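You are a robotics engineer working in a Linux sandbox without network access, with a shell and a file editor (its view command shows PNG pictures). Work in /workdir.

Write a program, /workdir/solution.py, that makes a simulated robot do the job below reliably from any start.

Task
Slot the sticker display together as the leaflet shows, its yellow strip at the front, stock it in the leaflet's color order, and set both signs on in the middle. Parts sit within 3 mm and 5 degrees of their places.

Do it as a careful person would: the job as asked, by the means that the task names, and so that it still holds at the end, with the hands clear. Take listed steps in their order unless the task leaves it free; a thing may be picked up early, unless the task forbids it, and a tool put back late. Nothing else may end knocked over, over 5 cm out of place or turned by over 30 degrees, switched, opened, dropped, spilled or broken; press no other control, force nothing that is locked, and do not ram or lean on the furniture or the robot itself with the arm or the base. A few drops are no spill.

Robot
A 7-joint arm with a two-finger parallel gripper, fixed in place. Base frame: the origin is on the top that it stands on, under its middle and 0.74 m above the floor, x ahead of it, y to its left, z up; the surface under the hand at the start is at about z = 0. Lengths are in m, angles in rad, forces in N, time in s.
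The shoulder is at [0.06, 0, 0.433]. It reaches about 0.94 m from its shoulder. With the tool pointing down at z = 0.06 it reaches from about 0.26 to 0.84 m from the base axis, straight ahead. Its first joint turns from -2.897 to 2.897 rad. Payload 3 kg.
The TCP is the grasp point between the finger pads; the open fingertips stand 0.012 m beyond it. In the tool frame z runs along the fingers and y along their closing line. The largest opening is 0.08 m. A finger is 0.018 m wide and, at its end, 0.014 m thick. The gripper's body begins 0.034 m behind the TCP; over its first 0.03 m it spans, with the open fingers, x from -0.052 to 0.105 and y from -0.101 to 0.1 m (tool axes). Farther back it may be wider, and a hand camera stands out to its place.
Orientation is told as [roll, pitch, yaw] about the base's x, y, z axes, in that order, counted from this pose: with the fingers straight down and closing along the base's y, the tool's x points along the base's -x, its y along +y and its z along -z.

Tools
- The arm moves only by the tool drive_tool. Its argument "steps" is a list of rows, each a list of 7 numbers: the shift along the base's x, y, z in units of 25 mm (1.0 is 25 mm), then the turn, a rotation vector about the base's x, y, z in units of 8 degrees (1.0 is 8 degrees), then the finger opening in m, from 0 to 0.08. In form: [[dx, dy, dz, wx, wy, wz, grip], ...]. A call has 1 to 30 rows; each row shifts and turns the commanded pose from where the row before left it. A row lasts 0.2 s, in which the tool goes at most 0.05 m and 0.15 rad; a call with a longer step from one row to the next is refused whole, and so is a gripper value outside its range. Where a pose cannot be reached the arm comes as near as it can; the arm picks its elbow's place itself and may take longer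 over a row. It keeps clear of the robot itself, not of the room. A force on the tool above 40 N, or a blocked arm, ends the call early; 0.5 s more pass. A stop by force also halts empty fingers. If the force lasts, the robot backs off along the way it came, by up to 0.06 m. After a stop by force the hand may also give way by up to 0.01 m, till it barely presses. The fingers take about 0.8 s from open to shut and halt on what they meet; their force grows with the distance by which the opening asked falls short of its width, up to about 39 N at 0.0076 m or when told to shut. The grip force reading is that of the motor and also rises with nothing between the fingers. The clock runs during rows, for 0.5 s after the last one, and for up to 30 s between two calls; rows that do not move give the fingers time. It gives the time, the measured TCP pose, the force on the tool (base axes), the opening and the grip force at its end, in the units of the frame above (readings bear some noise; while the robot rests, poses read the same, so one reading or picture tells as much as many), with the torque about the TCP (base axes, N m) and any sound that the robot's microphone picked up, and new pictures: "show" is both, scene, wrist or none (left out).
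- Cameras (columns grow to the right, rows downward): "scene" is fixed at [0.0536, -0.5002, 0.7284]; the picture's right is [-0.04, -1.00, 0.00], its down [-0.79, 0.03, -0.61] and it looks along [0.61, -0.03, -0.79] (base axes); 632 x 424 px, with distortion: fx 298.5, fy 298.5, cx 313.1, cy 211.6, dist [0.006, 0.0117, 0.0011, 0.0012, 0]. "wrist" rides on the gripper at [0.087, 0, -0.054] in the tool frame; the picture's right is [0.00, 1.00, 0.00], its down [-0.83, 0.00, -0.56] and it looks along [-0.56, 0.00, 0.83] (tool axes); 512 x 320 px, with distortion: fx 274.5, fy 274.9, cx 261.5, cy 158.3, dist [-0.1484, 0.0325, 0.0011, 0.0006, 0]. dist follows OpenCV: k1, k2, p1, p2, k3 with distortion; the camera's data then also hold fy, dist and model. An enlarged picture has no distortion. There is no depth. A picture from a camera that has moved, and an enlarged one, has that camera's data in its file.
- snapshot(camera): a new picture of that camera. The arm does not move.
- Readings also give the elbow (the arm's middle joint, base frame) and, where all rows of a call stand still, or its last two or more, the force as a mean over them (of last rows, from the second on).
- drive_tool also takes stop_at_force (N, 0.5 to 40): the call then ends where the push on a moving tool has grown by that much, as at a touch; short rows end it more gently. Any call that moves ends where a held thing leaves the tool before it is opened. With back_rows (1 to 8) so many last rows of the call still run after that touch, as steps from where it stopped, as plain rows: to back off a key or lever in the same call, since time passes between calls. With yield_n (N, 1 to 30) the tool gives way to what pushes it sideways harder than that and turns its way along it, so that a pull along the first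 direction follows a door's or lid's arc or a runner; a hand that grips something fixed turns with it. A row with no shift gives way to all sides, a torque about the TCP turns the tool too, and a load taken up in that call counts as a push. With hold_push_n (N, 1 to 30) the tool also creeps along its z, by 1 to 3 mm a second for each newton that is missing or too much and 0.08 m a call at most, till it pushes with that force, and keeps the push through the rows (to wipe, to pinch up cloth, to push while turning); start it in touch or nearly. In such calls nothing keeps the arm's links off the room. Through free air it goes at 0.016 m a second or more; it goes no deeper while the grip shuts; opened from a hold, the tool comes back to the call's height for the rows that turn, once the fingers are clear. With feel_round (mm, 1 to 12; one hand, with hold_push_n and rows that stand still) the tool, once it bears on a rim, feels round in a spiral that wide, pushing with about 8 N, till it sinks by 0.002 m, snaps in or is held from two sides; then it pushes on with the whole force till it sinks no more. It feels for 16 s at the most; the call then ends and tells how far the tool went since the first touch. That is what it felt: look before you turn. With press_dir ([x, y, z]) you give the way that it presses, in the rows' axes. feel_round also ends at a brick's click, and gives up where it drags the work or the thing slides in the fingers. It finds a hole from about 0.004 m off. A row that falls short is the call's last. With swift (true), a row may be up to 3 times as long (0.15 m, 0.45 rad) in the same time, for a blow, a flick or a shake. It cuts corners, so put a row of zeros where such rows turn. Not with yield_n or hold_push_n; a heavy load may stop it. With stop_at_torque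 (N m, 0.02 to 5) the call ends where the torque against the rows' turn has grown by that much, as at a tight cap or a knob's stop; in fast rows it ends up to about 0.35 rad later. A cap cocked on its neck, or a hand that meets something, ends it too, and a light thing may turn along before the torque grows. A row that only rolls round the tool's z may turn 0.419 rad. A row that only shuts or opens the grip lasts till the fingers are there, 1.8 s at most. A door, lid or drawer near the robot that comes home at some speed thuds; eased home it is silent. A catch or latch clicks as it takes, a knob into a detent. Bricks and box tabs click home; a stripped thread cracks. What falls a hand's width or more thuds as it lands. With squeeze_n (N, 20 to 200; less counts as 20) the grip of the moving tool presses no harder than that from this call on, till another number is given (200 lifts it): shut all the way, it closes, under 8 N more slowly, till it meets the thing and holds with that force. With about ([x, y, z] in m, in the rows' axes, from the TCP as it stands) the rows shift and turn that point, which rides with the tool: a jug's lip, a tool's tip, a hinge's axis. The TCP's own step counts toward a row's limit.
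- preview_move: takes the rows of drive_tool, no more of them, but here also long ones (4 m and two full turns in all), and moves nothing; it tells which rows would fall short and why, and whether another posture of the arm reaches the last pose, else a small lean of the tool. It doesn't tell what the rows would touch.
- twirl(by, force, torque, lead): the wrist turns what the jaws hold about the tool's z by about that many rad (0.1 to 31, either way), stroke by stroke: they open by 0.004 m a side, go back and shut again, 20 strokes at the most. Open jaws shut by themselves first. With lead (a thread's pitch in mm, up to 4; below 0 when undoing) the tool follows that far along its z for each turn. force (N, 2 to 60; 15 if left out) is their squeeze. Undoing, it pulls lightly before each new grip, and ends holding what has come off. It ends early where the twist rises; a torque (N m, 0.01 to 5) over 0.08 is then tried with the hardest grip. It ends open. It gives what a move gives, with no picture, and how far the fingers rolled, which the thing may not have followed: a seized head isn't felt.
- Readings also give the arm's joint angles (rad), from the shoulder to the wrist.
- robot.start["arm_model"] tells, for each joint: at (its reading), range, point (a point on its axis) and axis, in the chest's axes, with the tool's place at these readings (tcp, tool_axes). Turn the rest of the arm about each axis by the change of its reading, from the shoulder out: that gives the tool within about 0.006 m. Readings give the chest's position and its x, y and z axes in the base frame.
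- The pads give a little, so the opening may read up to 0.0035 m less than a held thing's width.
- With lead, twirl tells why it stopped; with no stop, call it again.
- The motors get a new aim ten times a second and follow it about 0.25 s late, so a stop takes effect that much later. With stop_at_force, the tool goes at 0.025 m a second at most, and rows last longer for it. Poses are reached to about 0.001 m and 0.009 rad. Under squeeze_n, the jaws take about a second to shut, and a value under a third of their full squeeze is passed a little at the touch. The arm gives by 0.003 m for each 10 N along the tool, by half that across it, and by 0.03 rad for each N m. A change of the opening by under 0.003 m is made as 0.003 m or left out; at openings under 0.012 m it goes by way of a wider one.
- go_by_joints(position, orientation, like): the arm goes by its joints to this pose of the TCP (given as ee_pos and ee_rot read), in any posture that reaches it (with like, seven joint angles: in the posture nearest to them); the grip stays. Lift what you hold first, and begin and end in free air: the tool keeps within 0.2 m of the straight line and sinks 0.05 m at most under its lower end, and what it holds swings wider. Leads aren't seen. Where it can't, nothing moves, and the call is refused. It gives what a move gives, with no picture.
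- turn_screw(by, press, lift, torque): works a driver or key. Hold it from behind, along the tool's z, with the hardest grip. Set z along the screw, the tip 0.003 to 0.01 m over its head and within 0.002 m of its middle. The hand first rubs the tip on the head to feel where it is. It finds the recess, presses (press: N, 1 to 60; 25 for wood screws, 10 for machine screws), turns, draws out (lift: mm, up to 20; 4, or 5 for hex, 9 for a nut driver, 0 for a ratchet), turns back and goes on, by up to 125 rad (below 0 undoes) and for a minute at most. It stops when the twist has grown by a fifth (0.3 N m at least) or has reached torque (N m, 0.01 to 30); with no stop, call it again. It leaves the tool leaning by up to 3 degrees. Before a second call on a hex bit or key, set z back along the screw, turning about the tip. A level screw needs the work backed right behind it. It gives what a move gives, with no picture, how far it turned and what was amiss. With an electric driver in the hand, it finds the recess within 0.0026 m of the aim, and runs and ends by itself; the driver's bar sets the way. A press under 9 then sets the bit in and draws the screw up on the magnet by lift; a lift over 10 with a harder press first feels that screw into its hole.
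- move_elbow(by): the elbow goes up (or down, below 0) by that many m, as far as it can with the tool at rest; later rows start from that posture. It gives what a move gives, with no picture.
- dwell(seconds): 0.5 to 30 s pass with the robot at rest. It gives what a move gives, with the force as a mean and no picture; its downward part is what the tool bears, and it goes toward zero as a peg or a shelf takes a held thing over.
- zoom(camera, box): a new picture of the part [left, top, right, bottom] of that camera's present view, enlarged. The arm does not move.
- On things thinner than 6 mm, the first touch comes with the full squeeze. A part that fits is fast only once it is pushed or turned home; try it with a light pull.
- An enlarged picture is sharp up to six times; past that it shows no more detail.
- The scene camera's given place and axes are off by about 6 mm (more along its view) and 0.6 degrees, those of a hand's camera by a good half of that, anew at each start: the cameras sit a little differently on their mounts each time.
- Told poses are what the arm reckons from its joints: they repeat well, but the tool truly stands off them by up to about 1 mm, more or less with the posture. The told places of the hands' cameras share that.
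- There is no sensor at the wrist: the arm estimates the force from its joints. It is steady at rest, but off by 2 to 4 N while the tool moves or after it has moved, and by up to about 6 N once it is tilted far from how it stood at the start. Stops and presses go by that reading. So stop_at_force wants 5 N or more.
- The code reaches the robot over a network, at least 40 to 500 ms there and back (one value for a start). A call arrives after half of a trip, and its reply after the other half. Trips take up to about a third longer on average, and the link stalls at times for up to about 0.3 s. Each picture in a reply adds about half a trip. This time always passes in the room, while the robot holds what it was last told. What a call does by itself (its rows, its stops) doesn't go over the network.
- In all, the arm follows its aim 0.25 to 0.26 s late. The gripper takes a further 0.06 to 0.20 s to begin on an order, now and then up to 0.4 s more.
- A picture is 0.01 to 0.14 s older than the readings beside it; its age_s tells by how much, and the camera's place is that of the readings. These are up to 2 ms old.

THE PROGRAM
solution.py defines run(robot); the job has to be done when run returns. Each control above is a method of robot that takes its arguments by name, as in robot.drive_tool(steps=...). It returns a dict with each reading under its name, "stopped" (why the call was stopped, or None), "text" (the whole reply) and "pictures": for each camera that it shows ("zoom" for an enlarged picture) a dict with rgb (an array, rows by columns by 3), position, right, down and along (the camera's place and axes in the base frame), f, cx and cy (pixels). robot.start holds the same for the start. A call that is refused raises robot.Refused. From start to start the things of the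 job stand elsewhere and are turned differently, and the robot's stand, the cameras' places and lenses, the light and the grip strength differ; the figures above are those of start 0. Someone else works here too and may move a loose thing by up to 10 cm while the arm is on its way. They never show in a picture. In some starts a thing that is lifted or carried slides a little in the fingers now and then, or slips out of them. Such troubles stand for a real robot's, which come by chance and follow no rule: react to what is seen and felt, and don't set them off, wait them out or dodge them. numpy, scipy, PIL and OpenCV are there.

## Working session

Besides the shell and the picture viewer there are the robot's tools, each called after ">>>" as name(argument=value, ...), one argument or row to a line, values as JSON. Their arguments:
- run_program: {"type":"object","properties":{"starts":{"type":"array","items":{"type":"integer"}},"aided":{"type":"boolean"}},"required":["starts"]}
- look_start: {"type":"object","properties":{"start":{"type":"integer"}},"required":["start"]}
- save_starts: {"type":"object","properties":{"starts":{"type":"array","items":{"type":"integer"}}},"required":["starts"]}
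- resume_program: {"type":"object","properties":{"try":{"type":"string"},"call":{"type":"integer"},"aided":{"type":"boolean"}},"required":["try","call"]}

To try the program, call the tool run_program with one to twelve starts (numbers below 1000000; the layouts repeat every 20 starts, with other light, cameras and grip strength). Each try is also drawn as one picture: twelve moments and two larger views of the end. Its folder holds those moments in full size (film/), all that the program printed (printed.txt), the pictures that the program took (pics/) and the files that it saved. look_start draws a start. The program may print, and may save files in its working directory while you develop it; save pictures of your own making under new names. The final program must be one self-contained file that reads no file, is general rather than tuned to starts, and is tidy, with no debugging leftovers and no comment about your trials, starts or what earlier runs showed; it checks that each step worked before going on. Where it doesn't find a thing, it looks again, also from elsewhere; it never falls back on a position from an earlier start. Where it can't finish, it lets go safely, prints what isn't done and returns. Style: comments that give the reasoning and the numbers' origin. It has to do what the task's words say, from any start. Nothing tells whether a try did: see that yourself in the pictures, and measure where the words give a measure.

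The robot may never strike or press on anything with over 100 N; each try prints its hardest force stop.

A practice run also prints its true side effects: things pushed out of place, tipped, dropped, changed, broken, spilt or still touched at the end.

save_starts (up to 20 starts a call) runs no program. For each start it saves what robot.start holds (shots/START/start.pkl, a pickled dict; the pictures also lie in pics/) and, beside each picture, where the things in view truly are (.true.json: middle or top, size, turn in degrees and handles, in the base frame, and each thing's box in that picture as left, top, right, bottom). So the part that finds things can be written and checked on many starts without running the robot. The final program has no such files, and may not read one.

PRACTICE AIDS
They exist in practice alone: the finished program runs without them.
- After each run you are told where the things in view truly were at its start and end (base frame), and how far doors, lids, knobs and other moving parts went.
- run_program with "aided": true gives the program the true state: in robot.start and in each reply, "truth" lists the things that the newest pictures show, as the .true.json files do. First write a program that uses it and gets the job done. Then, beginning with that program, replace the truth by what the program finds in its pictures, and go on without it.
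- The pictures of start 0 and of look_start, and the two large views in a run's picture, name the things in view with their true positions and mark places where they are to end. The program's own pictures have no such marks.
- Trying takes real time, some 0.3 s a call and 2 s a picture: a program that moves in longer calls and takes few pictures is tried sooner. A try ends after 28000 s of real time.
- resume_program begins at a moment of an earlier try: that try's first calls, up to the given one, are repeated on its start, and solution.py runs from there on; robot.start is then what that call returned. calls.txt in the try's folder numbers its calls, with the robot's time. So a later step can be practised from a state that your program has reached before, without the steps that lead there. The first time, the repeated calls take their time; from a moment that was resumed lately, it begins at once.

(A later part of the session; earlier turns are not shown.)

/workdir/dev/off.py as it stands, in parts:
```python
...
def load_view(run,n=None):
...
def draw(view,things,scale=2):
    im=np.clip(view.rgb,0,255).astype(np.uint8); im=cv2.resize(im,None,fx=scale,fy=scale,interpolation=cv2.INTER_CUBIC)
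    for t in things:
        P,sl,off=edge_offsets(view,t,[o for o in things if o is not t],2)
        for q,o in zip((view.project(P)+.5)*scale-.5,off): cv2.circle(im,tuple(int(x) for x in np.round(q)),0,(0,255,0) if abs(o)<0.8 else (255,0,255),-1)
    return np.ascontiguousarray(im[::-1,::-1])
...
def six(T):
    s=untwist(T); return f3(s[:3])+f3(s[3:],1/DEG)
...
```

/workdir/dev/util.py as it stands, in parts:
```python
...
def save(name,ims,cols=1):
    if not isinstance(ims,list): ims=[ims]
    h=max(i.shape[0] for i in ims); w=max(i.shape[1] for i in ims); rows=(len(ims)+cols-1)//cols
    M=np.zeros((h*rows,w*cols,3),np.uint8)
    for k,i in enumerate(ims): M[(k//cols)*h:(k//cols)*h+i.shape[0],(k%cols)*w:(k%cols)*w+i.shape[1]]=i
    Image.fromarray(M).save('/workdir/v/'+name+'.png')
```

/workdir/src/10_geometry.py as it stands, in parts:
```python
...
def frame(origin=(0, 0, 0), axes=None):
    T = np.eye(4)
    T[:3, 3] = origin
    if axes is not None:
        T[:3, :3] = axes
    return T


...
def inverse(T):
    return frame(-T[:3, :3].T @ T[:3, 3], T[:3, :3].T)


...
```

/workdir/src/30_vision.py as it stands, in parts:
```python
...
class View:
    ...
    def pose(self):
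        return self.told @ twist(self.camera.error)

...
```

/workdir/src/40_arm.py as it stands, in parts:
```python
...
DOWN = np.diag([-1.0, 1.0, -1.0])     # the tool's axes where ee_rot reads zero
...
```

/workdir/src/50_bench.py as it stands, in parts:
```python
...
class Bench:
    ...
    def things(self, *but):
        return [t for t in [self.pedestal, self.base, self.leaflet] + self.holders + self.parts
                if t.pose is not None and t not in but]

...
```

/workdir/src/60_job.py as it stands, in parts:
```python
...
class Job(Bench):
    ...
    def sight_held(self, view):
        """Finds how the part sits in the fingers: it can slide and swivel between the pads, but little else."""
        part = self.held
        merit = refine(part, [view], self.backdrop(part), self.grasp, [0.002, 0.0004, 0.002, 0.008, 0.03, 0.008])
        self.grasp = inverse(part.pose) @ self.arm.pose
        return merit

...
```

```bash
cd /workdir && cat runs/016_start2/log.txt | cut -c1-170 | head -150
```

```text
[ 24   71s] LOW STEP real 222 cpu 19
[ 30   84s]   took low step (0 0 21) w 24 open 35 gap 23.2 lean 0 price 0.14 r 0.31
[ 32   87s]   held merit 1.58 (-0.3 -0.3 -0.0)(0.1 0.2 -0.3) gap 23.2
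[ 32   87s]   display share 0.99 (-0.4 0.2 -0.0)(0.0 -0.0 -0.0)
[ 33   90s]   lower h=-0.2 off (-0.5 0.2 -0.2) (0.1 -0.1 -0.0) F (-1.2 -0.2 2.3) stop
[ 36   94s]   display share 1.00 (-0.1 0.1 0.1)(0.0 -0.0 0.0)
[ 36   94s]   track low step True merit 1.52 (-0.5 0.1 0.3)(-0.0 0.2 0.0)
[ 36   94s]   misplaced low step 0.1 mm 0.2 deg (0.0 0.1 0.0)
[ 36   94s] HIGH STEP real 322 cpu 20
[ 42  106s]   took high step (30 0 47) w 24 open 35 gap 23.5 lean 26 price 1.33 r 0.25
[ 44  110s]   held merit 1.40 (-0.1 -0.2 -0.7)(0.1 -0.1 -0.0) gap 23.5
[ 44  110s]   display share 0.94 (0.0 -0.3 0.1)(0.0 -0.0 0.0)
[ 45  113s]   lower h=-0.9 off (-0.0 0.2 -0.9) (0.2 0.0 -0.1) F (-2.4 -1.4 0.8) stop
[ 48  117s]   display share 0.93 (0.0 0.2 0.2)(0.0 -0.0 0.0)
[ 48  117s]   track high step True merit 1.53 (-0.7 0.1 0.3)(-0.0 0.0 -0.0)
[ 48  117s]   misplaced high step 1.0 mm 0.2 deg (0.7 -0.1 -0.8)
[ 48  117s] LEFT SIDE real 417 cpu 22
[ 54  128s]   took purple box (22 0 63) w 17 open 28 gap 16.5 lean 0 price 0.53 r 0.53
[ 56  132s]   held merit 1.80 (0.6 -0.5 -0.2)(-0.0 0.7 -0.1) gap 16.5
[ 57  137s]   lower h=-1.0 off (0.1 0.4 -1.0) (0.5 -0.0 -0.3) F (-1.6 0.8 2.7) stop
[ 57  137s]   parked at (-122 -103 -18) up [0. 0. 1.]
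[ 59  140s] LEFT SIDE real 522 cpu 24
[ 65  154s]   took left side (22 0 76) w 6 open 18 gap 6.0 lean 0 price 0.08 r 0.47
[ 67  157s]   held merit 1.82 (0.1 0.2 0.8)(-0.0 0.0 -0.0) gap 6.0
[ 67  157s]   display share 0.90 (0.3 -0.4 0.1)(-0.0 0.0 0.0)
[ 68  161s]   lower h=8.5 off (0.7 0.3 8.4) (0.0 -0.3 0.1) F (-0.6 -0.3 0.1) stop
[ 69  163s]   lower h=0.9 off (-0.3 -0.7 1.0) (0.2 0.3 -0.0) F (-0.9 1.4 1.5) stop
[ 72  167s]   display share 0.96 (-0.1 0.1 0.4)(0.0 0.0 0.0)
[ 72  167s]   track left side True merit 1.79 (0.4 -0.2 -0.5)(-0.1 -0.1 0.1)
[ 72  167s]   misplaced left side 0.3 mm 0.2 deg (-0.1 -0.4 0.2)
[ 72  167s] RIGHT SIDE real 676 cpu 25
[ 78  176s]   took right side (22 0 76) w 6 open 24 gap 6.0 lean 0 price 0.07 r 0.41
[ 80  179s]   held merit 1.82 (-0.1 -0.4 0.2)(-0.0 0.2 -0.1) gap 6.0
[ 80  179s]   display share 0.90 (-0.1 -0.2 -0.4)(0.0 -0.0 0.0)
[ 81  184s]   lower h=0.4 off (-0.6 0.9 0.4) (0.1 -0.1 0.2) F (-1.9 0.8 2.0) stop
[ 84  188s]   display share 0.89 (0.0 -0.2 0.1)(0.0 -0.0 -0.0)
[ 84  188s]   track right side True merit 1.84 (-0.8 -0.5 0.0)(-0.1 -0.0 0.1)
[ 84  188s]   misplaced right side 0.3 mm 0.4 deg (-0.1 0.3 0.2)
[ 84  188s] FRONT RAIL real 797 cpu 25
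[ 90  203s]   took front rail (-12 0 24) w 5 open 12 gap 4.3 lean 0 price 1.04 r 0.42
[ 92  206s]   held merit 1.69 (-1.1 0.2 2.1)(-0.0 -0.1 -0.2) gap 4.3
[ 92  206s]   display share 0.80 (-0.5 1.0 0.6)(0.0 0.0 -0.0)
[ 93  210s]   lower h=1.2 off (-0.3 -1.2 1.2) (-0.1 0.1 -0.2) F (-1.6 0.0 2.0) stop
[ 96  213s]   display share 0.85 (0.2 -0.3 -0.0)(0.1 -0.0 -0.1)
[ 96  213s]   track front rail True merit 1.94 (0.6 0.5 0.2)(-0.0 0.1 0.0)
[ 96  213s]   misplaced front rail 1.5 mm 0.2 deg (0.1 -0.5 1.5)
[ 96  213s] MIDDLE RAIL real 912 cpu 29
[102  227s]   took middle rail (12 0 24) w 5 open 12 gap 4.3 lean 0 price 1.06 r 0.47
[104  230s]   held merit 1.79 (-0.7 -0.1 1.9)(-0.1 -0.1 -0.2) gap 4.3
[104  230s]   display share 0.87 (0.1 -0.0 -0.5)(-0.0 -0.0 -0.1)
[105  233s]   lower h=1.7 off (-0.2 -0.4 1.7) (0.1 0.1 -0.1) F (-2.7 0.2 2.6) stop
[108  237s]   display share 0.88 (0.0 0.1 -0.3)(-0.0 0.0 -0.0)
[108  237s]   track middle rail True merit 1.94 (-0.5 -0.1 0.2)(-0.0 -0.0 -0.0)
[108  237s]   misplaced middle rail 2.1 mm 0.2 deg (0.2 -0.4 2.1)
[108  237s] REAR RAIL real 1026 cpu 33
[114  249s]   took rear rail (12 0 24) w 5 open 13 gap 4.5 lean 0 price 0.66 r 0.38
[116  252s]   held merit 1.74 (-0.8 -0.1 2.4)(-0.1 -0.5 -0.3) gap 4.5
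[116  252s]   display share 0.90 (0.1 -0.1 -0.2)(-0.0 0.0 -0.0)
[117  255s]   lower h=3.3 off (-0.6 -0.3 3.2) (0.1 -0.3 -0.2) F (-1.9 1.2 0.0) stop
[118  257s]   lower h=3.1 off (0.2 0.2 3.1) (-0.2 0.1 0.3) F (-1.0 -0.8 2.4) stop
[119  259s]   lower h=3.1 off (-0.2 -0.2 3.1) (-0.2 0.1 0.3) F (-1.4 -1.4 2.5) stop
[120  260s]   lower h=2.9 off (0.4 0.3 2.9) (-0.2 0.1 -0.2) F (-1.1 0.9 2.6) stop
[121  262s]   lower h=2.7 off (-0.2 -0.3 2.7) (0.5 -0.0 -0.2) F (-1.3 0.3 1.4) stop
[122  264s]   lower h=2.6 off (0.1 -0.0 2.6) (-0.2 0.1 0.3) F (-2.0 -0.6 0.1) stop
[123  265s]   lower h=2.7 off (0.4 -0.4 2.7) (-0.1 0.1 -0.2) F (0.1 -0.4 0.9) stop
[124  267s]   lower h=2.7 off (0.3 0.8 2.7) (0.0 -0.1 0.2) F (-1.6 0.5 0.8) stop
[125  269s]   lower h=2.6 off (-0.8 -0.0 2.6) (0.0 -0.1 0.2) F (-2.4 0.2 1.8) stop
[126  270s]   lower h=2.2 off (-0.1 -0.3 2.2) (0.0 -0.1 -0.3) F (-1.4 -1.5 2.0) stop
[128  272s]   held merit 1.72 (0.5 0.1 1.7)(-0.1 -0.0 0.1) gap 4.3
[128  272s]   display share 0.79 (0.4 0.0 -0.0)(-0.0 0.0 0.1)
[129  275s]   lower h=3.8 off (-0.1 -0.3 3.8) (0.0 0.2 -0.2) F (-1.3 0.4 2.3) stop
[130  277s]   lower h=3.8 off (0.4 -0.1 3.8) (-0.0 0.1 -0.2) F (-1.5 2.4 1.2) stop
[131  279s]   lower h=3.4 off (0.5 -0.3 3.4) (-0.4 -0.1 0.3) F (-1.7 1.0 0.8) stop
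[132  280s]   lower h=3.2 off (-0.3 0.6 3.1) (0.2 -0.3 0.4) F (-0.8 -0.7 1.0) stop
[133  282s]   lower h=3.5 off (0.1 -0.7 3.5) (0.0 0.1 -0.2) F (-1.8 1.6 1.3) stop
[134  284s]   lower h=3.4 off (-0.4 0.3 3.4) (-0.0 0.2 -0.1) F (-1.1 1.4 -1.1) stop
[135  285s]   lower h=3.6 off (0.1 -0.1 3.6) (0.0 0.1 -0.1) F (-2.3 -2.1 2.6) stop
[136  287s]   lower h=3.3 off (0.5 0.2 3.2) (0.2 -0.3 -0.1) F (-3.4 0.3 1.7) stop
[137  289s]   lower h=3.3 off (-0.5 -0.2 3.3) (-0.0 0.1 -0.1) F (-1.4 -0.4 0.7) stop
[138  290s]   lower h=3.2 off (0.1 0.5 3.2) (-0.0 0.1 0.4) F (-0.4 -1.0 3.5) stop
[140  292s]   held merit 1.78 (0.1 -0.3 0.4)(-0.1 -0.1 -0.1) gap 4.5
[140  292s]   display share 0.64 (0.1 0.0 -0.1)(-0.0 0.0 0.0)
[141  295s]   lower h=3.8 off (0.3 -0.2 3.9) (0.1 0.1 -0.2) F (-3.5 1.1 1.4) stop
[142  297s]   lower h=3.8 off (0.3 0.0 3.9) (0.2 0.1 0.3) F (-0.9 0.7 0.9) stop
[143  298s]   lower h=3.9 off (0.5 -0.2 3.9) (-0.2 -0.1 -0.2) F (0.6 0.3 2.0) stop
[144  300s]   lower h=3.8 off (-1.0 0.3 3.8) (0.1 -0.2 0.1) F (-0.3 -0.1 1.6) stop
[145  302s]   lower h=4.1 off (0.3 -0.3 4.1) (0.1 -0.3 0.1) F (-0.7 0.2 2.9) stop
[146  304s]   lower h=4.0 off (0.5 0.1 4.1) (-0.2 0.1 0.1) F (-2.8 1.6 1.1) stop
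[147  305s]   lower h=3.9 off (-0.4 0.0 4.0) (-0.1 0.2 0.1) F (-2.7 -0.0 3.2) stop
[148  307s]   lower h=4.0 off (0.2 0.5 4.0) (0.1 -0.3 0.1) F (-1.9 2.1 2.4) stop
[149  308s]   lower h=3.8 off (-0.4 -0.4 3.8) (0.1 -0.3 0.1) F (-2.6 0.3 1.7) stop
[150  310s]   lower h=3.8 off (0.2 0.2 3.9) (-0.1 0.2 0.1) F (-1.1 -1.8 2.2) stop
[152  312s]   held merit 1.77 (0.1 0.1 0.4)(-0.1 0.2 0.0) gap 4.5
[152  312s]   display share 0.62 (-0.2 -0.1 0.2)(-0.1 -0.1 -0.0)
[153  315s]   lower h=4.1 off (0.8 0.1 4.2) (0.3 0.2 -0.4) F (-1.7 -0.5 2.8) stop
[154  317s]   lower h=4.1 off (0.3 0.0 4.1) (-0.1 -0.1 0.2) F (-0.7 -0.5 1.0) stop
[155  318s]   lower h=4.0 off (-0.6 0.2 4.0) (-0.1 -0.1 0.1) F (-1.3 -0.9 1.1) stop
[156  320s]   lower h=3.8 off (-0.1 0.3 3.9) (0.3 0.2 0.1) F (-1.8 -0.3 0.4) stop
[157  322s]   lower h=4.2 off (0.7 -0.2 4.2) (-0.0 -0.0 -0.2) F (-2.3 -0.1 1.9) stop
[158  324s]   lower h=4.0 off (-0.6 0.1 4.0) (-0.0 -0.0 -0.2) F (0.2 -0.5 1.0) stop
[159  325s]   lower h=3.9 off (0.2 -0.2 4.0) (-0.0 0.0 0.2) F (-1.9 1.0 1.0) stop
[160  327s]   lower h=4.0 off (-0.1 0.8 4.0) (-0.0 -0.0 0.3) F (-1.5 1.1 2.4) stop
[161  328s]   lower h=4.1 off (0.4 -0.7 4.1) (-0.0 -0.0 -0.2) F (-2.0 0.4 1.0) stop
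[162  330s]   lower h=4.1 off (0.5 0.1 4.2) (-0.0 0.1 -0.2) F (-1.7 -0.2 1.7) stop
[162  330s] TROUBLE in insert : the rear rail does not go in
[162  330s]   RECOVER rear rail
[167  341s] REAR RAIL real 1910 cpu 36
[173  351s]   took rear rail (12 0 24) w 5 open 23 gap 4.3 lean 0 price 0.04 r 0.32
[175  354s]   held merit 1.75 (-1.0 -0.2 -0.2)(-0.1 0.1 -0.2) gap 4.3
[175  354s]   display share 0.70 (0.3 0.0 -0.3)(-0.1 0.0 0.0)
[176  357s]   lower h=3.9 off (-0.2 -0.3 4.0) (0.1 0.2 -0.2) F (-1.8 1.1 2.6) stop
[177  359s]   lower h=4.0 off (0.3 -0.2 4.0) (0.1 -0.4 0.1) F (-1.3 -0.3 2.3) stop
[178  360s]   lower h=3.9 off (-0.0 -0.2 3.9) (-0.2 0.0 0.1) F (-2.4 0.6 0.1) stop
[179  362s]   lower h=3.7 off (0.4 0.8 3.8) (0.1 0.2 0.1) F (-0.8 0.7 1.8) stop
[180  364s]   lower h=3.5 off (-0.2 -0.3 3.5) (0.1 -0.1 -0.2) F (-2.0 -0.4 1.3) stop
[181  365s]   lower h=3.0 off (-0.6 0.1 3.0) (0.1 -0.1 -0.3) F (-0.1 0.9 0.7) stop
[182  367s]   lower h=2.9 off (0.4 -0.7 2.9) (0.1 -0.1 0.2) F (-0.6 0.5 0.2) stop
[183  369s]   lower h=2.9 off (-0.3 0.1 3.0) (-0.2 0.2 0.1) F (-2.4 0.9 1.0) stop
[184  370s]   lower h=3.1 off (-0.6 0.2 3.1) (0.1 -0.2 0.2) F (-1.2 0.2 1.3) stop
[185  372s]   lower h=2.7 off (0.5 0.4 2.7) (-0.2 0.1 0.1) F (-1.7 1.2 -0.3) stop
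[187  374s]   held merit 1.81 (0.5 0.1 1.1)(-0.1 0.0 -0.1) gap 4.3
[187  374s]   display share 0.61 (-0.0 -0.3 0.1)(-0.0 0.0 -0.0)
[188  377s]   lower h=3.6 off (0.2 0.2 3.7) (-0.0 0.4 0.1) F (-2.3 0.8 3.2) stop
[189  379s]   lower h=3.5 off (0.4 0.5 3.5) (0.2 -0.1 0.1) F (-1.1 1.3 -0.7) stop
[190  380s]   lower h=3.4 off (-0.3 -0.7 3.4) (0.2 -0.1 0.1) F (-2.5 1.3 2.5) stop
[191  382s]   lower h=3.3 off (0.0 0.7 3.4) (-0.0 0.4 0.1) F (-1.2 0.2 1.7) stop
[192  384s]   lower h=3.2 off (-0.3 -0.7 3.2) (-0.2 -0.3 -0.4) F (-0.6 -0.1 0.7) stop
[193  385s]   lower h=3.2 off (0.4 -0.1 3.3) (-0.2 0.3 0.1) F (-2.2 2.1 3.5) stop
[194  387s]   lower h=3.0 off (-0.9 -0.2 3.1) (0.2 0.1 -0.1) F (-1.7 0.7 0.5) stop
[195  389s]   lower h=3.1 off (0.9 0.4 3.1) (-0.2 -0.1 0.0) F (-2.0 -0.1 0.4) stop
[196  390s]   lower h=3.0 off (-0.2 -0.0 3.0) (-0.2 -0.1 0.0) F (-0.9 0.5 1.8) stop
[197  392s]   lower h=2.7 off (-0.8 0.6 2.8) (0.2 0.1 -0.1) F (-1.6 0.5 1.4) stop
[199  394s]   held merit 1.82 (-0.5 -0.1 1.0)(-0.1 -0.2 0.0) gap 4.3
[199  394s]   display share 0.59 (0.1 0.1 0.3)(-0.0 0.0 -0.1)
[200  397s]   lower h=3.4 off (0.6 0.1 3.3) (-0.0 -0.3 0.0) F (-1.0 -0.0 1.7) stop
[201  399s]   lower h=3.3 off (-0.8 0.9 3.3) (-0.4 0.1 0.0) F (-1.8 0.1 1.9) stop
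[202  400s]   lower h=3.2 off (0.5 -1.0 3.2) (0.3 -0.0 0.1) F (-1.4 0.4 1.5) stop
[203  402s]   lower h=3.0 off (-0.3 0.5 3.0) (0.3 -0.0 0.1) F (-2.7 1.1 1.1) stop
[204  404s]   lower h=3.0 off (0.0 0.6 3.0) (-0.3 0.1 0.0) F (-2.1 1.3 3.0) stop
[205  405s]   lower h=2.8 off (-0.3 -0.9 2.7) (-0.1 -0.3 0.1) F (-1.4 1.6 0.2) stop
[206  407s]   lower h=3.0 off (0.0 -0.0 3.0) (0.0 0.1 -0.2) F (-2.7 -1.0 3.6) stop
[207  409s]   lower h=2.7 off (0.5 1.1 2.7) (0.0 0.1 -0.2) F (-2.3 1.2 1.9) stop
[208  410s]   lower h=2.6 off (-0.5 -0.6 2.6) (0.0 0.1 0.3) F (-0.6 0.8 -0.4) stop
[209  412s]   lower h=2.6 off (-0.2 0.4 2.6) (0.0 0.1 0.3) F (-2.1 1.1 1.4) stop
[211  414s]   held merit 1.81 (0.2 -0.1 1.1)(-0.1 0.0 0.1) gap 4.3
[211  414s]   display share 0.60 (0.2 -0.1 -0.2)(0.0 0.0 0.1)
[212  417s]   lower h=3.7 off (0.8 0.2 3.8) (0.1 0.3 0.2) F (-0.5 0.7 1.7) stop
[213  419s]   lower h=3.7 off (0.5 -0.3 3.7) (-0.1 -0.2 -0.3) F (-2.5 1.8 1.2) stop
[214  420s]   lower h=3.5 off (-0.3 -0.2 3.5) (-0.1 -0.1 0.3) F (-0.0 0.7 1.0) stop
[215  422s]   lower h=3.4 off (-0.3 -0.3 3.4) (0.4 0.1 -0.3) F (-1.3 0.6 2.1) stop
```

```bash
cd /workdir && wc -l runs/016_start3/log.txt && grep -v "lower h\|held merit\|display share" runs/016_start3/log.txt | cut -c1-200 | head -90; du -sh runs/016*
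```

```text
291 runs/016_start3/log.txt
[ 25   74s] LOW STEP real 228 cpu 16
[ 31   91s]   took back panel (-12 0 42) w 5 open 19 gap 4.5 lean 0 price 0.04 r 0.44
[ 34  101s]   parked at (237 -44 -18) up [0. 0. 1.]
[ 36  105s] LOW STEP real 376 cpu 20
[ 42  119s]   took low step (-45 0 21) w 24 open 37 gap 23.7 lean 0 price 0.96 r 0.40
[ 49  132s]   track low step True merit 1.48 (-0.7 -0.1 -0.7)(0.0 0.1 -0.1)
[ 49  132s]   misplaced low step 1.1 mm 0.1 deg (-0.6 0.1 0.9)
[ 49  132s] HIGH STEP real 544 cpu 21
[ 51  136s]   track red box True merit 1.26 (-3.4 -0.5 0.2)(-0.0 0.0 -1.1)
[ 55  145s]   took high step (45 0 46) w 24 open 36 gap 23.7 lean 10 price 1.28 r 0.33
[ 61  156s]   track high step True merit 1.49 (-0.2 0.2 -0.4)(0.1 0.1 -0.1)
[ 61  156s]   misplaced high step 0.4 mm 0.2 deg (0.1 -0.5 0.1)
[ 61  156s] LEFT SIDE real 689 cpu 23
[ 67  171s]   took left side (22 0 76) w 6 open 19 gap 6.0 lean 0 price 0.08 r 0.41
[ 76  188s]   track left side True merit 1.59 (2.1 0.2 -0.2)(0.2 0.1 -0.4)
[ 76  188s]   misplaced left side 3.2 mm 0.5 deg (-0.5 3.1 1.5)
[ 76  188s] LEFT SIDE real 895 cpu 24
[ 82  198s]   took left side (22 0 76) w 6 open 20 gap 6.0 lean 1 price 0.06 r 0.51
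[ 88  209s]   track left side True merit 1.61 (1.5 0.3 -0.1)(0.1 0.1 -0.3)
[ 88  209s]   misplaced left side 1.6 mm 0.4 deg (-0.6 0.2 1.5)
[ 88  209s] RIGHT SIDE real 1010 cpu 25
[ 94  220s]   took right side (22 0 76) w 6 open 20 gap 6.0 lean 0 price 0.09 r 0.38
[110  254s]   track right side True merit 1.68 (-0.2 1.7 0.2)(-0.3 -0.1 -0.8)
[110  254s]   misplaced right side 2.1 mm 0.8 deg (-0.2 2.6 0.2)
[110  254s] FRONT RAIL real 1353 cpu 27
[116  271s]   took front rail (12 0 24) w 5 open 13 gap 4.5 lean 0 price 0.98 r 0.55
[122  281s]   track front rail True merit 1.92 (-1.1 -0.1 0.1)(-0.0 -0.1 0.1)
[122  281s]   misplaced front rail 1.5 mm 0.2 deg (-0.4 -0.4 1.4)
[122  281s] MIDDLE RAIL real 1487 cpu 31
[128  296s]   took middle rail (50 0 33) w 5 open 19 gap 3.9 lean 30 price 2.54 r 0.49
[176  385s] TROUBLE in insert : the middle rail does not go in
[176  385s]   RECOVER middle rail
[181  398s] MIDDLE RAIL real 2368 cpu 36
[187  411s]   took middle rail (50 0 33) w 5 open 24 gap 3.9 lean 30 price 2.45 r 0.35
[235  497s] TROUBLE in insert : the middle rail does not go in
[235  497s]   RECOVER middle rail
[240  510s] MIDDLE RAIL real 3299 cpu 41
[246  523s]   took middle rail (50 0 33) w 5 open 24 gap 3.9 lean 30 price 2.45 r 0.36
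[294  609s] TROUBLE in insert : the middle rail does not go in
[294  609s]   RECOVER middle rail
[299  622s] MIDDLE RAIL real 4043 cpu 46
[305  634s]   took middle rail (12 0 24) w 5 open 23 gap 4.5 lean 1 price 0.41 r 0.39
[353  720s] TROUBLE in insert : the middle rail does not go in
[353  720s]   RECOVER middle rail
[358  734s] MIDDLE RAIL real 4697 cpu 48
[364  744s]   took middle rail (12 0 24) w 5 open 24 gap 4.5 lean 0 price 0.05 r 0.42
[373  764s]   track middle rail True merit 1.26 (1.6 0.8 0.1)(0.0 -0.0 2.1)
[373  764s]   misplaced middle rail 36115.4 mm 2.5 deg (-834.6 -340.4 2.6)
[373  764s] MIDDLE RAIL real 4819 cpu 49
[379  775s]   took middle rail (12 0 24) w 5 open 24 gap 4.5 lean 0 price 0.05 r 0.58
46M	runs/016_start0
18M	runs/016_start15
46M	runs/016_start2
48M	runs/016_start3
```

```bash
cd /workdir && grep -v "lower h\|held merit\|display share" runs/016_start2/log.txt | cut -c1-160 | tail -22; echo ======; head -60 runs/016_start0/log.txt | cut -c1-170
```

```text
[289  555s]   took back panel (12 0 42) w 5 open 18 gap 4.5 lean 0 price 0.29 r 0.55
[326  615s] TROUBLE in move : the arm fell 4 mm and 0 degrees short
[326  615s]   RECOVER back panel
[331  625s] BACK PANEL real 4200 cpu 46
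[331  625s] TROUBLE in plan : there is no way to grip the back panel
[331  625s]   RECOVER None
[333  633s] BACK PANEL real 4219 cpu 51
[333  633s] TROUBLE in plan : there is no way to grip the back panel
[333  633s]   RECOVER None
[335  641s] BACK PANEL real 4239 cpu 57
[335  641s] TROUBLE in plan : there is no way to grip the back panel
[335  641s]   RECOVER None
[337  649s] BACK PANEL real 4259 cpu 63
[337  649s] TROUBLE in plan : there is no way to grip the back panel
[337  649s]   RECOVER None
[339  657s] BACK PANEL real 4279 cpu 68
[339  657s] TROUBLE in plan : there is no way to grip the back panel
[339  657s]   RECOVER None
[341  665s] BACK PANEL real 4299 cpu 74
[341  665s] TROUBLE in plan : there is no way to grip the back panel
[341  665s]   RECOVER None
[344  674s] END real 4322
======
[ 25   72s] LOW STEP real 233 cpu 22
[ 31   88s]   took high step (0 0 45) w 24 open 35 gap 23.4 lean 2 price 0.16 r 0.32
[ 33   93s]   held merit 1.75 (-0.4 -0.2 -0.1)(-0.1 0.2 -0.1) gap 23.4
[ 34   97s]   lower h=0.2 off (0.2 -0.1 0.2) (-0.1 -0.2 -0.1) F (-0.6 -0.1 1.6) stop
[ 34   97s]   parked at (183 42 -18) up [0. 0. 1.]
[ 36  101s] LOW STEP real 361 cpu 27
[ 38  105s]   strayed? rear rail
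[ 38  105s]   seek rear rail False False
[ 42  112s]   took low step (0 0 21) w 24 open 36 gap 23.4 lean 0 price 0.04 r 0.37
[ 44  115s]   held merit 1.46 (-0.1 0.1 -0.4)(0.1 0.6 -0.1) gap 23.4
[ 44  115s]   display share 1.00 (0.1 0.0 0.0)(0.0 -0.0 0.0)
[ 45  118s]   lower h=0.2 off (-0.4 -0.4 0.2) (0.2 -0.1 -0.0) F (0.1 1.1 -0.0) stop
[ 48  121s]   display share 1.00 (0.1 -0.2 0.2)(-0.0 -0.0 -0.0)
[ 48  121s]   track low step True merit 1.47 (0.2 -0.3 0.1)(0.0 0.0 -0.0)
[ 48  121s]   misplaced low step 0.7 mm 0.2 deg (-0.3 -0.5 0.2)
[ 48  121s] HIGH STEP real 448 cpu 28
[ 54  132s]   took high step (0 0 45) w 24 open 38 gap 23.4 lean 0 price 0.06 r 0.66
[ 56  135s]   held merit 1.47 (1.2 0.2 -0.6)(-0.2 0.3 -0.1) gap 23.4
[ 56  135s]   display share 0.95 (-0.1 0.1 -0.0)(-0.0 0.0 0.0)
[ 57  138s]   lower h=-0.1 off (0.3 -0.2 -0.1) (-0.2 0.2 0.2) F (0.2 -0.4 0.2) stop
[ 60  142s]   display share 0.93 (0.1 0.1 -0.2)(-0.0 -0.0 -0.0)
[ 60  142s]   track high step True merit 1.54 (0.0 -0.5 -0.2)(0.0 -0.0 -0.0)
[ 60  142s]   misplaced high step 0.2 mm 0.3 deg (0.2 0.2 -0.0)
[ 60  142s] LEFT SIDE real 543 cpu 29
[ 66  154s]   took left side (22 0 76) w 6 open 19 gap 6.0 lean 1 price 0.09 r 0.41
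[ 68  157s]   held merit 1.51 (-4.2 0.2 2.9)(-0.1 2.6 -1.9) gap 6.0
[ 68  157s]   display share 0.93 (-0.2 -0.3 -0.2)(-0.0 -0.0 0.0)
[ 69  161s]   lower h=14.7 off (-1.6 0.3 14.6) (0.4 -0.1 -0.2) F (-1.8 0.8 -0.7) stop
[ 70  162s]   lower h=14.4 off (-0.1 0.3 14.3) (0.3 -0.1 0.1) F (-3.2 1.6 0.1) stop
[ 71  164s]   lower h=12.2 off (0.1 -0.4 12.3) (-0.2 0.2 0.2) F (-3.8 -0.3 -0.2) stop
[ 72  165s]   lower h=12.0 off (1.2 0.2 12.0) (-0.3 -0.0 0.1) F (-2.5 0.6 1.6) stop
[ 73  167s]   lower h=11.9 off (-0.5 -0.3 11.9) (-0.1 -0.0 -0.1) F (-3.3 0.6 0.0) stop
[ 74  168s]   lower h=11.7 off (1.2 0.9 11.7) (-0.2 -0.0 -0.0) F (-0.1 -0.7 0.4) stop
[ 76  170s]   held merit 1.57 (1.1 -0.2 0.7)(0.1 2.0 -0.1) gap 6.0
[ 76  170s]   display share 0.87 (0.5 -0.1 0.2)(0.0 -0.0 0.1)
[ 77  174s]   lower h=14.1 off (-2.4 0.2 14.1) (-0.5 -0.0 -0.2) F (-0.5 1.9 2.2) stop
[ 78  176s]   lower h=13.0 off (-0.0 -0.5 13.0) (0.3 0.0 0.3) F (-0.3 0.0 -0.1) stop
[ 79  177s]   lower h=12.3 off (-0.7 0.1 12.3) (0.3 0.1 -0.2) F (-0.1 2.8 2.5) stop
[ 80  179s]   lower h=12.6 off (0.5 -0.6 12.6) (-0.5 -0.0 0.2) F (-0.5 0.2 2.5) stop
[ 81  180s]   lower h=12.4 off (-1.2 0.2 12.4) (0.4 0.0 -0.3) F (-1.6 0.3 2.1) stop
[ 82  182s]   lower h=12.5 off (1.1 0.2 12.5) (-0.4 0.1 0.1) F (-1.2 0.4 1.7) stop
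[ 84  184s]   held merit 1.59 (0.3 0.1 0.3)(-0.2 1.4 0.2) gap 6.0
[ 84  184s]   display share 0.90 (-0.1 0.1 -0.2)(0.0 -0.0 0.0)
[ 85  188s]   lower h=13.4 off (-2.2 -0.5 13.6) (0.4 0.5 -0.1) F (-0.8 0.1 -0.8) stop
[ 86  189s]   lower h=13.0 off (0.1 0.1 12.9) (0.3 -0.4 -0.1) F (-2.2 0.8 -2.0) stop
[ 87  191s]   lower h=12.0 off (-0.2 0.2 12.0) (-0.2 0.0 -0.2) F (-2.1 -0.3 -1.5) stop
[ 88  192s]   lower h=11.5 off (0.6 -0.2 11.5) (-0.2 0.0 -0.1) F (-1.1 -0.6 -1.4) stop
[ 89  194s]   lower h=11.5 off (-0.4 -0.2 11.5) (0.2 0.1 0.2) F (-1.4 0.3 -0.9) stop
[ 90  195s]   lower h=8.9 off (1.6 -0.1 8.9) (-0.5 0.1 -0.2) F (-0.8 1.0 -1.2) stop
[ 92  197s]   held merit 1.49 (0.8 -0.1 0.5)(0.3 1.0 0.1) gap 6.0
[ 92  197s]   display share 0.87 (1.0 -0.5 0.2)(0.0 0.0 0.7)
[ 93  201s]   lower h=14.1 off (-3.4 -0.8 14.0) (-0.4 -0.2 -0.1) F (-2.5 -0.9 3.5) stop
[ 94  203s]   lower h=13.2 off (-0.6 0.9 13.2) (0.0 0.2 0.0) F (-3.2 0.8 -0.6) stop
[ 95  204s]   lower h=11.1 off (-0.1 -0.8 11.1) (0.0 0.2 0.0) F (-2.0 0.5 -0.6) stop
[ 96  206s]   lower h=9.5 off (0.5 0.3 9.4) (0.3 -0.3 -0.3) F (-0.2 0.8 1.1) stop
[ 97  208s]   lower h=8.3 off (-1.2 -0.3 8.4) (0.1 0.2 0.4) F (-4.1 0.8 1.9) stop
[ 98  209s]   lower h=5.8 off (1.1 0.6 5.7) (-0.2 -0.1 0.1) F (-2.4 0.3 1.2) stop
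[ 98  209s] TROUBLE in insert : the left side does not go in
[ 98  209s]   RECOVER left side
[103  220s] LEFT SIDE real 1174 cpu 31
```

```bash
cd /workdir && tail -22 runs/016_start3/log.txt | cut -c1-200; echo; sed -n '380,392p;5370,5380p' runs/016_start3/calls.txt | cut -c1-260; ls runs/016_start3 | head -20; cat runs/016_start3/printed.txt | tail -20
```

```text
[349  713s]   lower h=12.1 off (-10.2 1.7 12.1) (0.1 0.0 -0.1) F (4.5 0.6 1.1) stop
[350  714s]   lower h=11.3 off (-9.2 1.3 11.3) (0.1 -0.1 -0.1) F (1.5 0.1 0.6) stop
[351  716s]   lower h=11.8 off (-9.5 2.5 11.8) (-0.2 0.2 0.3) F (2.1 1.1 0.2) stop
[352  718s]   lower h=11.4 off (-10.5 1.8 11.4) (0.2 -0.1 -0.1) F (0.4 2.1 0.2) stop
[353  720s]   lower h=11.7 off (-8.7 1.7 11.7) (-0.2 0.2 -0.1) F (3.5 -0.5 0.1) stop
[353  720s] TROUBLE in insert : the middle rail does not go in
[353  720s]   RECOVER middle rail
[358  734s] MIDDLE RAIL real 4697 cpu 48
[364  744s]   took middle rail (12 0 24) w 5 open 24 gap 4.5 lean 0 price 0.05 r 0.42
[366  750s]   held merit 1.61 (-1.6 -0.8 1.6)(0.0 -0.1 0.0) gap 4.5
[366  750s]   display share 0.02 (-0.0 -0.2 0.0)(-0.0 0.0 0.0)
[367  754s]   lower h=6.3 off (-134.1 36.6 6.4) (-0.0 -0.3 0.4) F (8.3 -8.3 0.4) stop
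[368  755s]   lower h=7.4 off (-132.7 37.4 7.5) (-0.0 -0.1 -0.1) F (11.4 -15.3 0.7) stop
[369  757s]   lower h=6.7 off (-129.1 36.8 6.8) (0.1 -0.1 0.1) F (8.8 -4.1 -1.3) stop
[370  759s]   lower h=1.3 off (-128.3 33.9 1.4) (0.3 -0.1 0.4) F (9.4 -12.8 -0.2) stop
[373  764s]   display share 0.00 (-0.0 0.0 0.0)(-0.0 0.0 0.0)
[373  764s]   track middle rail True merit 1.26 (1.6 0.8 0.1)(0.0 -0.0 2.1)
[373  764s]   misplaced middle rail 36115.4 mm 2.5 deg (-834.6 -340.4 2.6)
[373  764s] MIDDLE RAIL real 4819 cpu 49
[379  775s]   took middle rail (12 0 24) w 5 open 24 gap 4.5 lean 0 price 0.05 r 0.58
[381  780s]   held merit 1.23 (-1.0 -1.2 -0.3)(0.0 -0.6 -0.1) gap 4.5
[381  780s]   display share 0.00 (-0.0 0.0 0.0)(-0.0 0.0 0.0)

380 779.8 s drive_tool
381 780.1 s zoom
382 787.7 s drive_tool
383 794.6 s drive_tool
384 801.5 s drive_tool
385 805.8 s drive_tool
386 806.9 s drive_tool
387 807.9 s drive_tool
388 809.0 s drive_tool
389 810.1 s drive_tool
390 811.1 s drive_tool
391 812.2 s drive_tool
392 813.2 s drive_tool
5370 6364.4 s drive_tool
5371 6365.4 s drive_tool
5372 6366.5 s drive_tool
5373 6367.6 s drive_tool
5374 6368.7 s drive_tool
5375 6369.7 s drive_tool
5376 6370.9 s drive_tool
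5377 6371.9 s drive_tool
calls.txt
film
film.png
log.txt
pics
printed.txt
solution.py
view003.pkl
view006.pkl
view008.pkl
view010.pkl
view012.pkl
view014.pkl
view016.pkl
view018.pkl
view020.pkl
view022.pkl
view025.pkl
view027.pkl
view033.pkl
```

```bash
cd /workdir && grep -v "lower h\|held merit\|display share" runs/016_start0/log.txt | cut -c1-160 | tail -n +20 | head -60
```

```text
[141  282s] TROUBLE in insert : the left side does not go in
[141  282s]   RECOVER left side
[146  292s] LEFT SIDE real 1754 cpu 33
[152  300s]   took left side (22 0 76) w 6 open 24 gap 6.0 lean 0 price 0.06 r 0.57
[184  356s] TROUBLE in insert : the left side does not go in
[184  356s]   RECOVER left side
[189  365s] LEFT SIDE real 2337 cpu 35
[195  373s]   took left side (22 0 76) w 6 open 24 gap 6.0 lean 0 price 0.06 r 0.52
[227  427s] TROUBLE in insert : the left side does not go in
[227  427s]   RECOVER left side
[232  437s] LEFT SIDE real 3010 cpu 37
[238  446s]   took left side (22 0 76) w 6 open 24 gap 6.0 lean 0 price 0.06 r 0.57
[270  501s] TROUBLE in insert : the left side does not go in
[270  501s]   RECOVER left side
[275  511s] LEFT SIDE real 3621 cpu 39
[281  519s]   took left side (22 0 76) w 6 open 24 gap 6.0 lean 0 price 0.08 r 0.52
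[313  573s] TROUBLE in insert : the left side does not go in
[313  573s]   RECOVER left side
[318  585s] LEFT SIDE real 4080 cpu 41
[324  594s]   took left side (22 0 76) w 6 open 24 gap 6.0 lean 0 price 0.30 r 0.66
[330  608s]   track left side True merit 1.49 (0.5 0.0 -0.0)(0.0 0.1 0.3)
[330  608s]   misplaced left side 1410.5 mm 0.4 deg (-611.4 206.6 -1.9)
[330  608s] LEFT SIDE real 4195 cpu 43
[332  610s]   track left side True merit 1.33 (-1.0 -0.0 4.5)(0.2 -0.6 0.1)
[336  617s]   took left side (22 0 76) w 6 open 24 gap 6.0 lean 1 price 0.83 r 0.50
[835 1090s] TROUBLE in travel : there is no free way to where the hand should go
[835 1090s]   RECOVER left side
[842 1118s] END real 6734
```

```bash
cd /workdir && python dev/off.py 016_start2 2 2 92 96 116 128 && python - <<'E'
exec(open('/workdir/dev/off.py').read().split("if __name__")[0])
for r,ns in (('016_start2',(24,48,84,116,128,211,289)),('016_start3',(25,61,110,122,185)),('016_start0',(25,60,68,92,150))):
    for n in ns:
        try: job,v=load_view(r,n)
        except Exception as e: print(n,'none'); continue
        R=job.base.pose[:3,:3]; print(r,n,'%.1e'%abs(R.T@R-np.eye(3)).max(),six(frame(job.base.pose[:3,3],Rotation.from_matrix(R).as_matrix())))
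E
```

```text
016_start2 24 3.4e-14 (500.7 -285.0 26.6)(0.0 -0.0 0.0)
016_start2 48 9.2e-13 (500.3 -285.0 26.8)(0.0 -0.0 -0.0)
016_start2 84 7.5e-11 (500.4 -285.3 26.9)(0.0 -0.0 0.1)
016_start2 116 1.8e-08 (500.2 -284.7 26.8)(0.1 -0.1 -0.1)
016_start2 128 5.4e-08 (500.4 -284.8 26.7)(0.0 -0.1 -0.1)
016_start2 211 4.0e-05 (500.9 -285.0 26.8)(-0.2 -0.0 -0.1)
289 none
016_start3 25 1.3e-14 (554.6 -131.0 27.6)(-0.0 -0.0 45.0)
016_start3 61 3.6e-13 (554.9 -130.9 27.5)(0.0 -0.1 45.0)
016_start3 110 7.8e-10 (554.9 -131.1 27.5)(-0.0 0.0 45.0)
016_start3 122 7.0e-09 (553.7 -132.4 27.8)(0.0 0.0 44.2)
185 none
016_start0 25 1.6e-14 (555.7 -131.2 27.1)(0.0 0.0 45.0)
016_start0 60 4.2e-13 (555.8 -131.3 27.3)(0.0 -0.0 45.0)
016_start0 68 1.3e-12 (555.8 -131.1 27.1)(0.0 -0.0 45.0)
016_start0 92 3.4e-11 (556.1 -131.2 26.9)(0.0 -0.0 45.1)
150 none
```

View /workdir/v/a.png

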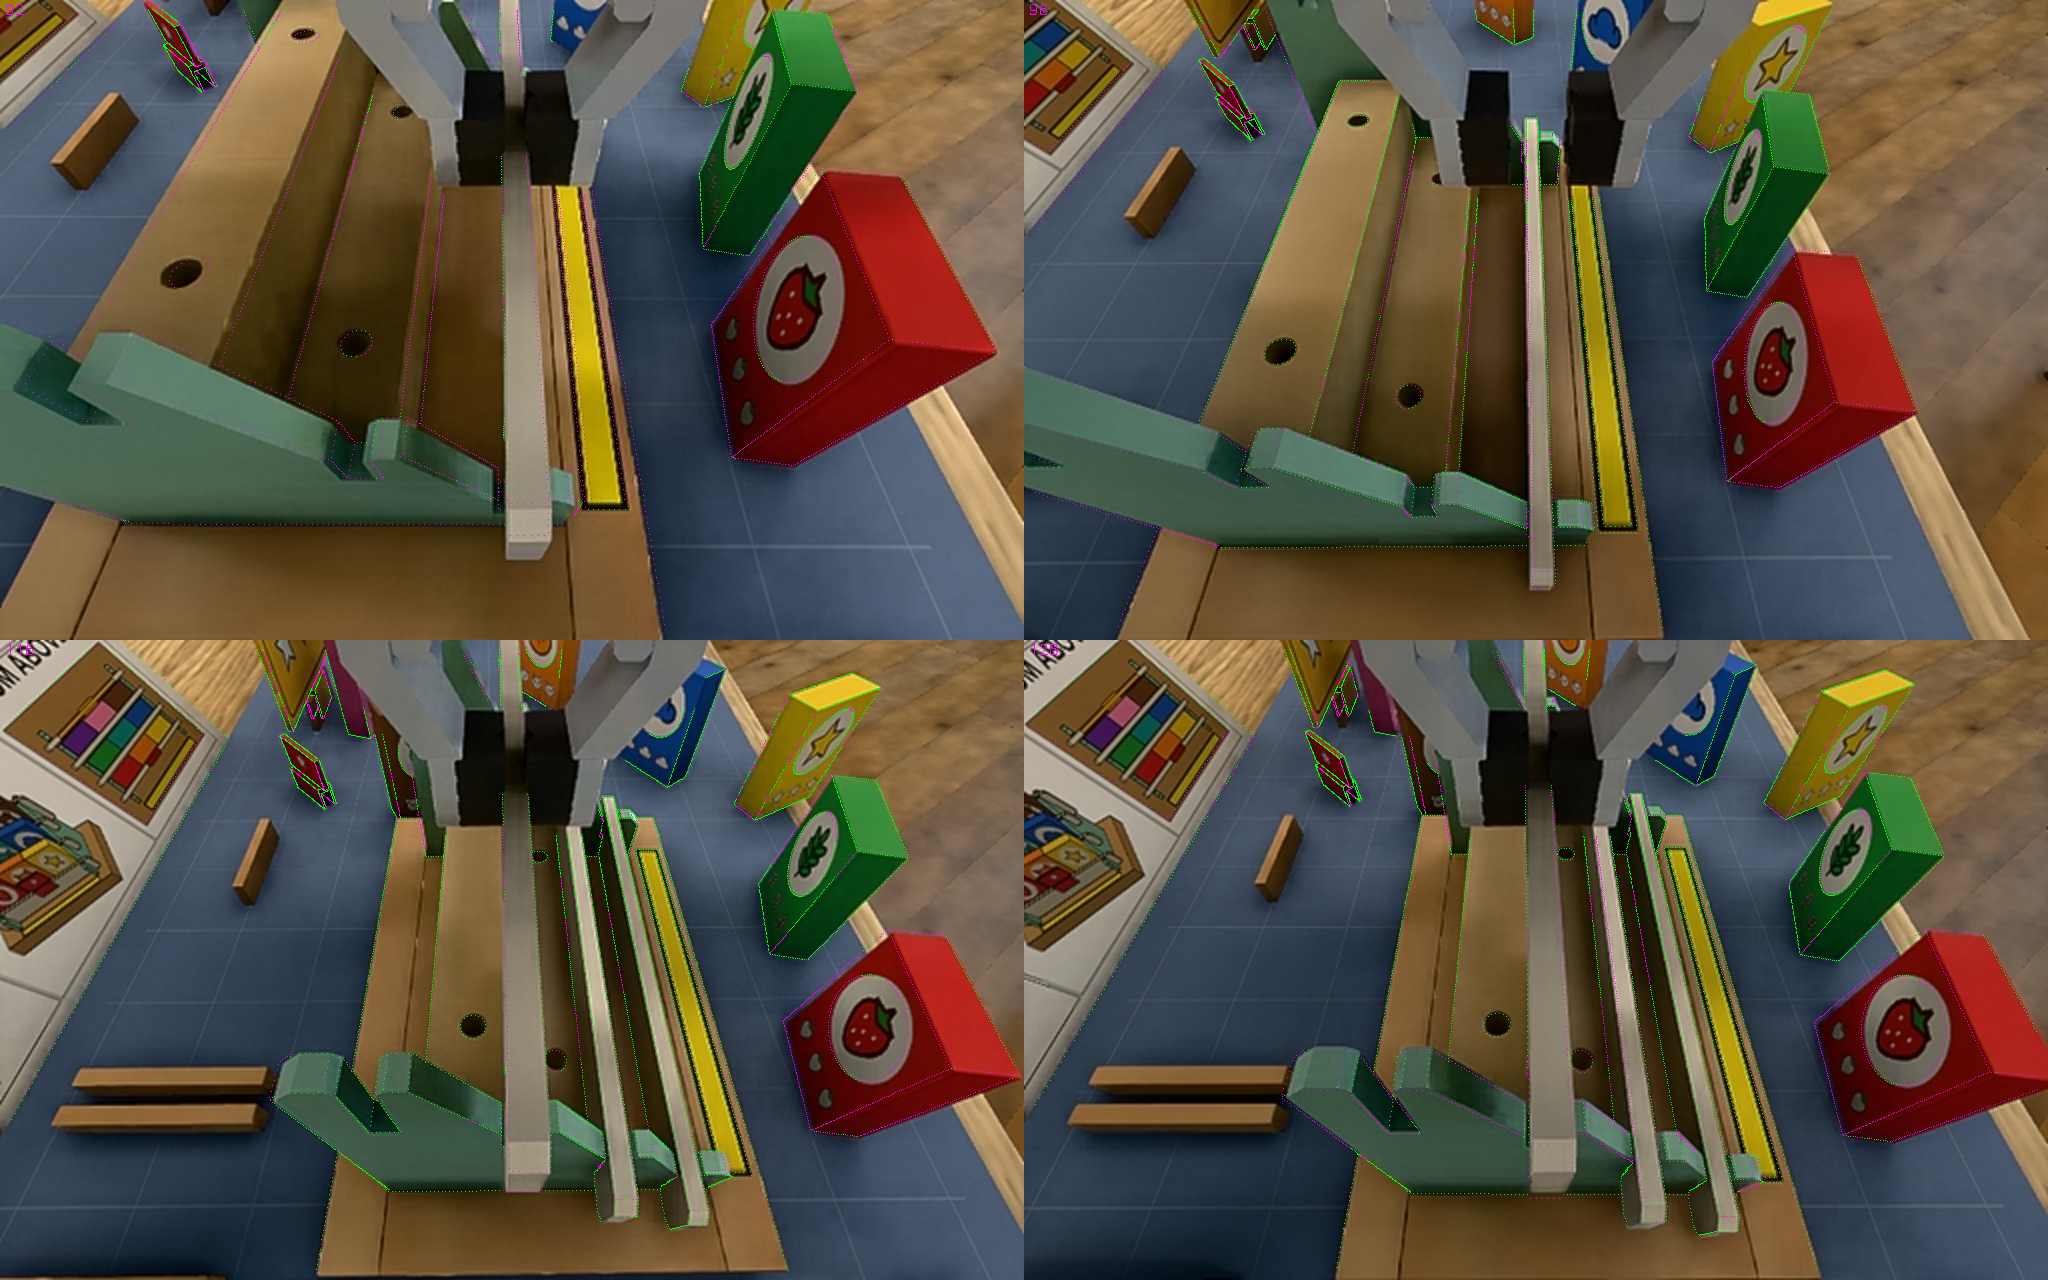

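```bash
cd /workdir && cat > /tmp/a.py <<'E'
exec(open('/workdir/dev/off.py').read().split("if __name__")[0])
ims=[]
for r,n in (('016_start0',62),('016_start0',68),('016_start0',76),('016_start2',67)):
    job,v=load_view(r,n)
    if job.held:
        b=job.grasp; m=job.sight_held(v); print(n,m,six(inverse(b)@job.grasp), six(job.grasp@frame(axes=DOWN)))
    im=draw(v,[t for t in job.things() if t.name in('left side','base')],2)
    ims.append(np.ascontiguousarray(im[:,250:770]))
save('a',ims,4)
E
python /tmp/a.py; sed -n '20,50p' runs/016_start3/log.txt | cut -c1-140
```

```text
68 1.5097541328646227 (-4.2 0.2 2.9)(-0.1 2.6 -1.9) (17.7 -0.2 72.8)(4.6 -0.2 -178.1)
76 1.5652817773237135 (1.1 -0.2 0.7)(0.1 2.0 -0.1) (18.8 0.0 72.1)(7.7 -0.0 -177.9)
67 1.8183537042344835 (0.1 0.2 0.8)(-0.0 0.0 -0.0) (22.5 0.2 75.4)(0.0 0.4 0.0)
[ 58  152s]   lower h=0.4 off (0.0 -0.3 0.4) (0.1 0.0 0.1) F (1.3 -0.3 -0.2) stop
[ 61  156s]   display share 0.96 (0.1 -0.0 -0.1)(-0.0 -0.0 -0.0)
[ 61  156s]   track high step True merit 1.49 (-0.2 0.2 -0.4)(0.1 0.1 -0.1)
[ 61  156s]   misplaced high step 0.4 mm 0.2 deg (0.1 -0.5 0.1)
[ 61  156s] LEFT SIDE real 689 cpu 23
[ 67  171s]   took left side (22 0 76) w 6 open 19 gap 6.0 lean 0 price 0.08 r 0.41
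[ 69  174s]   held merit 1.74 (-0.0 0.5 -0.1)(-0.3 0.0 0.3) gap 6.0
[ 69  174s]   display share 0.90 (-0.1 -0.1 -0.4)(0.0 0.0 0.1)
[ 70  179s]   lower h=7.1 off (0.4 -0.0 7.0) (-0.2 -0.1 0.0) F (2.2 -1.3 -0.4) stop
[ 71  181s]   lower h=2.2 off (-0.3 -0.4 2.3) (-0.4 0.3 0.1) F (2.2 -0.5 0.2) stop
[ 72  183s]   lower h=2.2 off (-0.5 0.4 2.2) (0.3 -0.0 -0.3) F (1.3 0.2 0.8) stop
[ 73  185s]   lower h=1.8 off (0.6 0.8 1.6) (-0.1 -0.5 0.2) F (1.7 -0.7 -0.5) stop
[ 76  188s]   display share 0.93 (0.2 -0.2 -0.1)(0.0 0.0 0.0)
[ 76  188s]   track left side True merit 1.59 (2.1 0.2 -0.2)(0.2 0.1 -0.4)
[ 76  188s]   misplaced left side 3.2 mm 0.5 deg (-0.5 3.1 1.5)
[ 76  188s] LEFT SIDE real 895 cpu 24
[ 82  198s]   took left side (22 0 76) w 6 open 20 gap 6.0 lean 1 price 0.06 r 0.51
[ 84  200s]   held merit 1.65 (1.0 0.4 -0.3)(-0.2 2.0 0.3) gap 6.0
[ 84  200s]   display share 0.90 (-0.2 0.1 0.1)(-0.0 0.0 -0.1)
[ 85  206s]   lower h=1.7 off (-0.2 -1.3 1.7) (0.2 0.2 0.1) F (1.1 -1.4 0.3) stop
[ 88  209s]   display share 0.90 (0.1 0.0 0.2)(0.0 0.0 0.0)
[ 88  209s]   track left side True merit 1.61 (1.5 0.3 -0.1)(0.1 0.1 -0.3)
[ 88  209s]   misplaced left side 1.6 mm 0.4 deg (-0.6 0.2 1.5)
[ 88  209s] RIGHT SIDE real 1010 cpu 25
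[ 94  220s]   took right side (22 0 76) w 6 open 20 gap 6.0 lean 0 price 0.09 r 0.38
[ 96  224s]   held merit 1.74 (-0.5 1.0 0.3)(-0.3 0.3 0.5) gap 6.0
[ 96  224s]   display share 0.71 (-0.7 0.2 0.2)(0.0 0.0 0.1)
[ 97  229s]   lower h=6.2 off (0.1 0.1 6.3) (0.1 0.3 0.1) F (2.8 -0.6 -0.2) stop
[ 98  231s]   lower h=6.6 off (0.1 0.2 6.6) (-0.1 -0.1 -0.3) F (2.1 -0.1 0.2) stop
[ 99  233s]   lower h=2.7 off (-0.3 -0.7 2.7) (-0.1 0.1 0.2) F (2.0 -0.6 1.4) stop
[100  235s]   lower h=2.4 off (0.5 0.5 2.4) (-0.2 0.0 0.0) F (2.3 -1.1 1.8) stop
```

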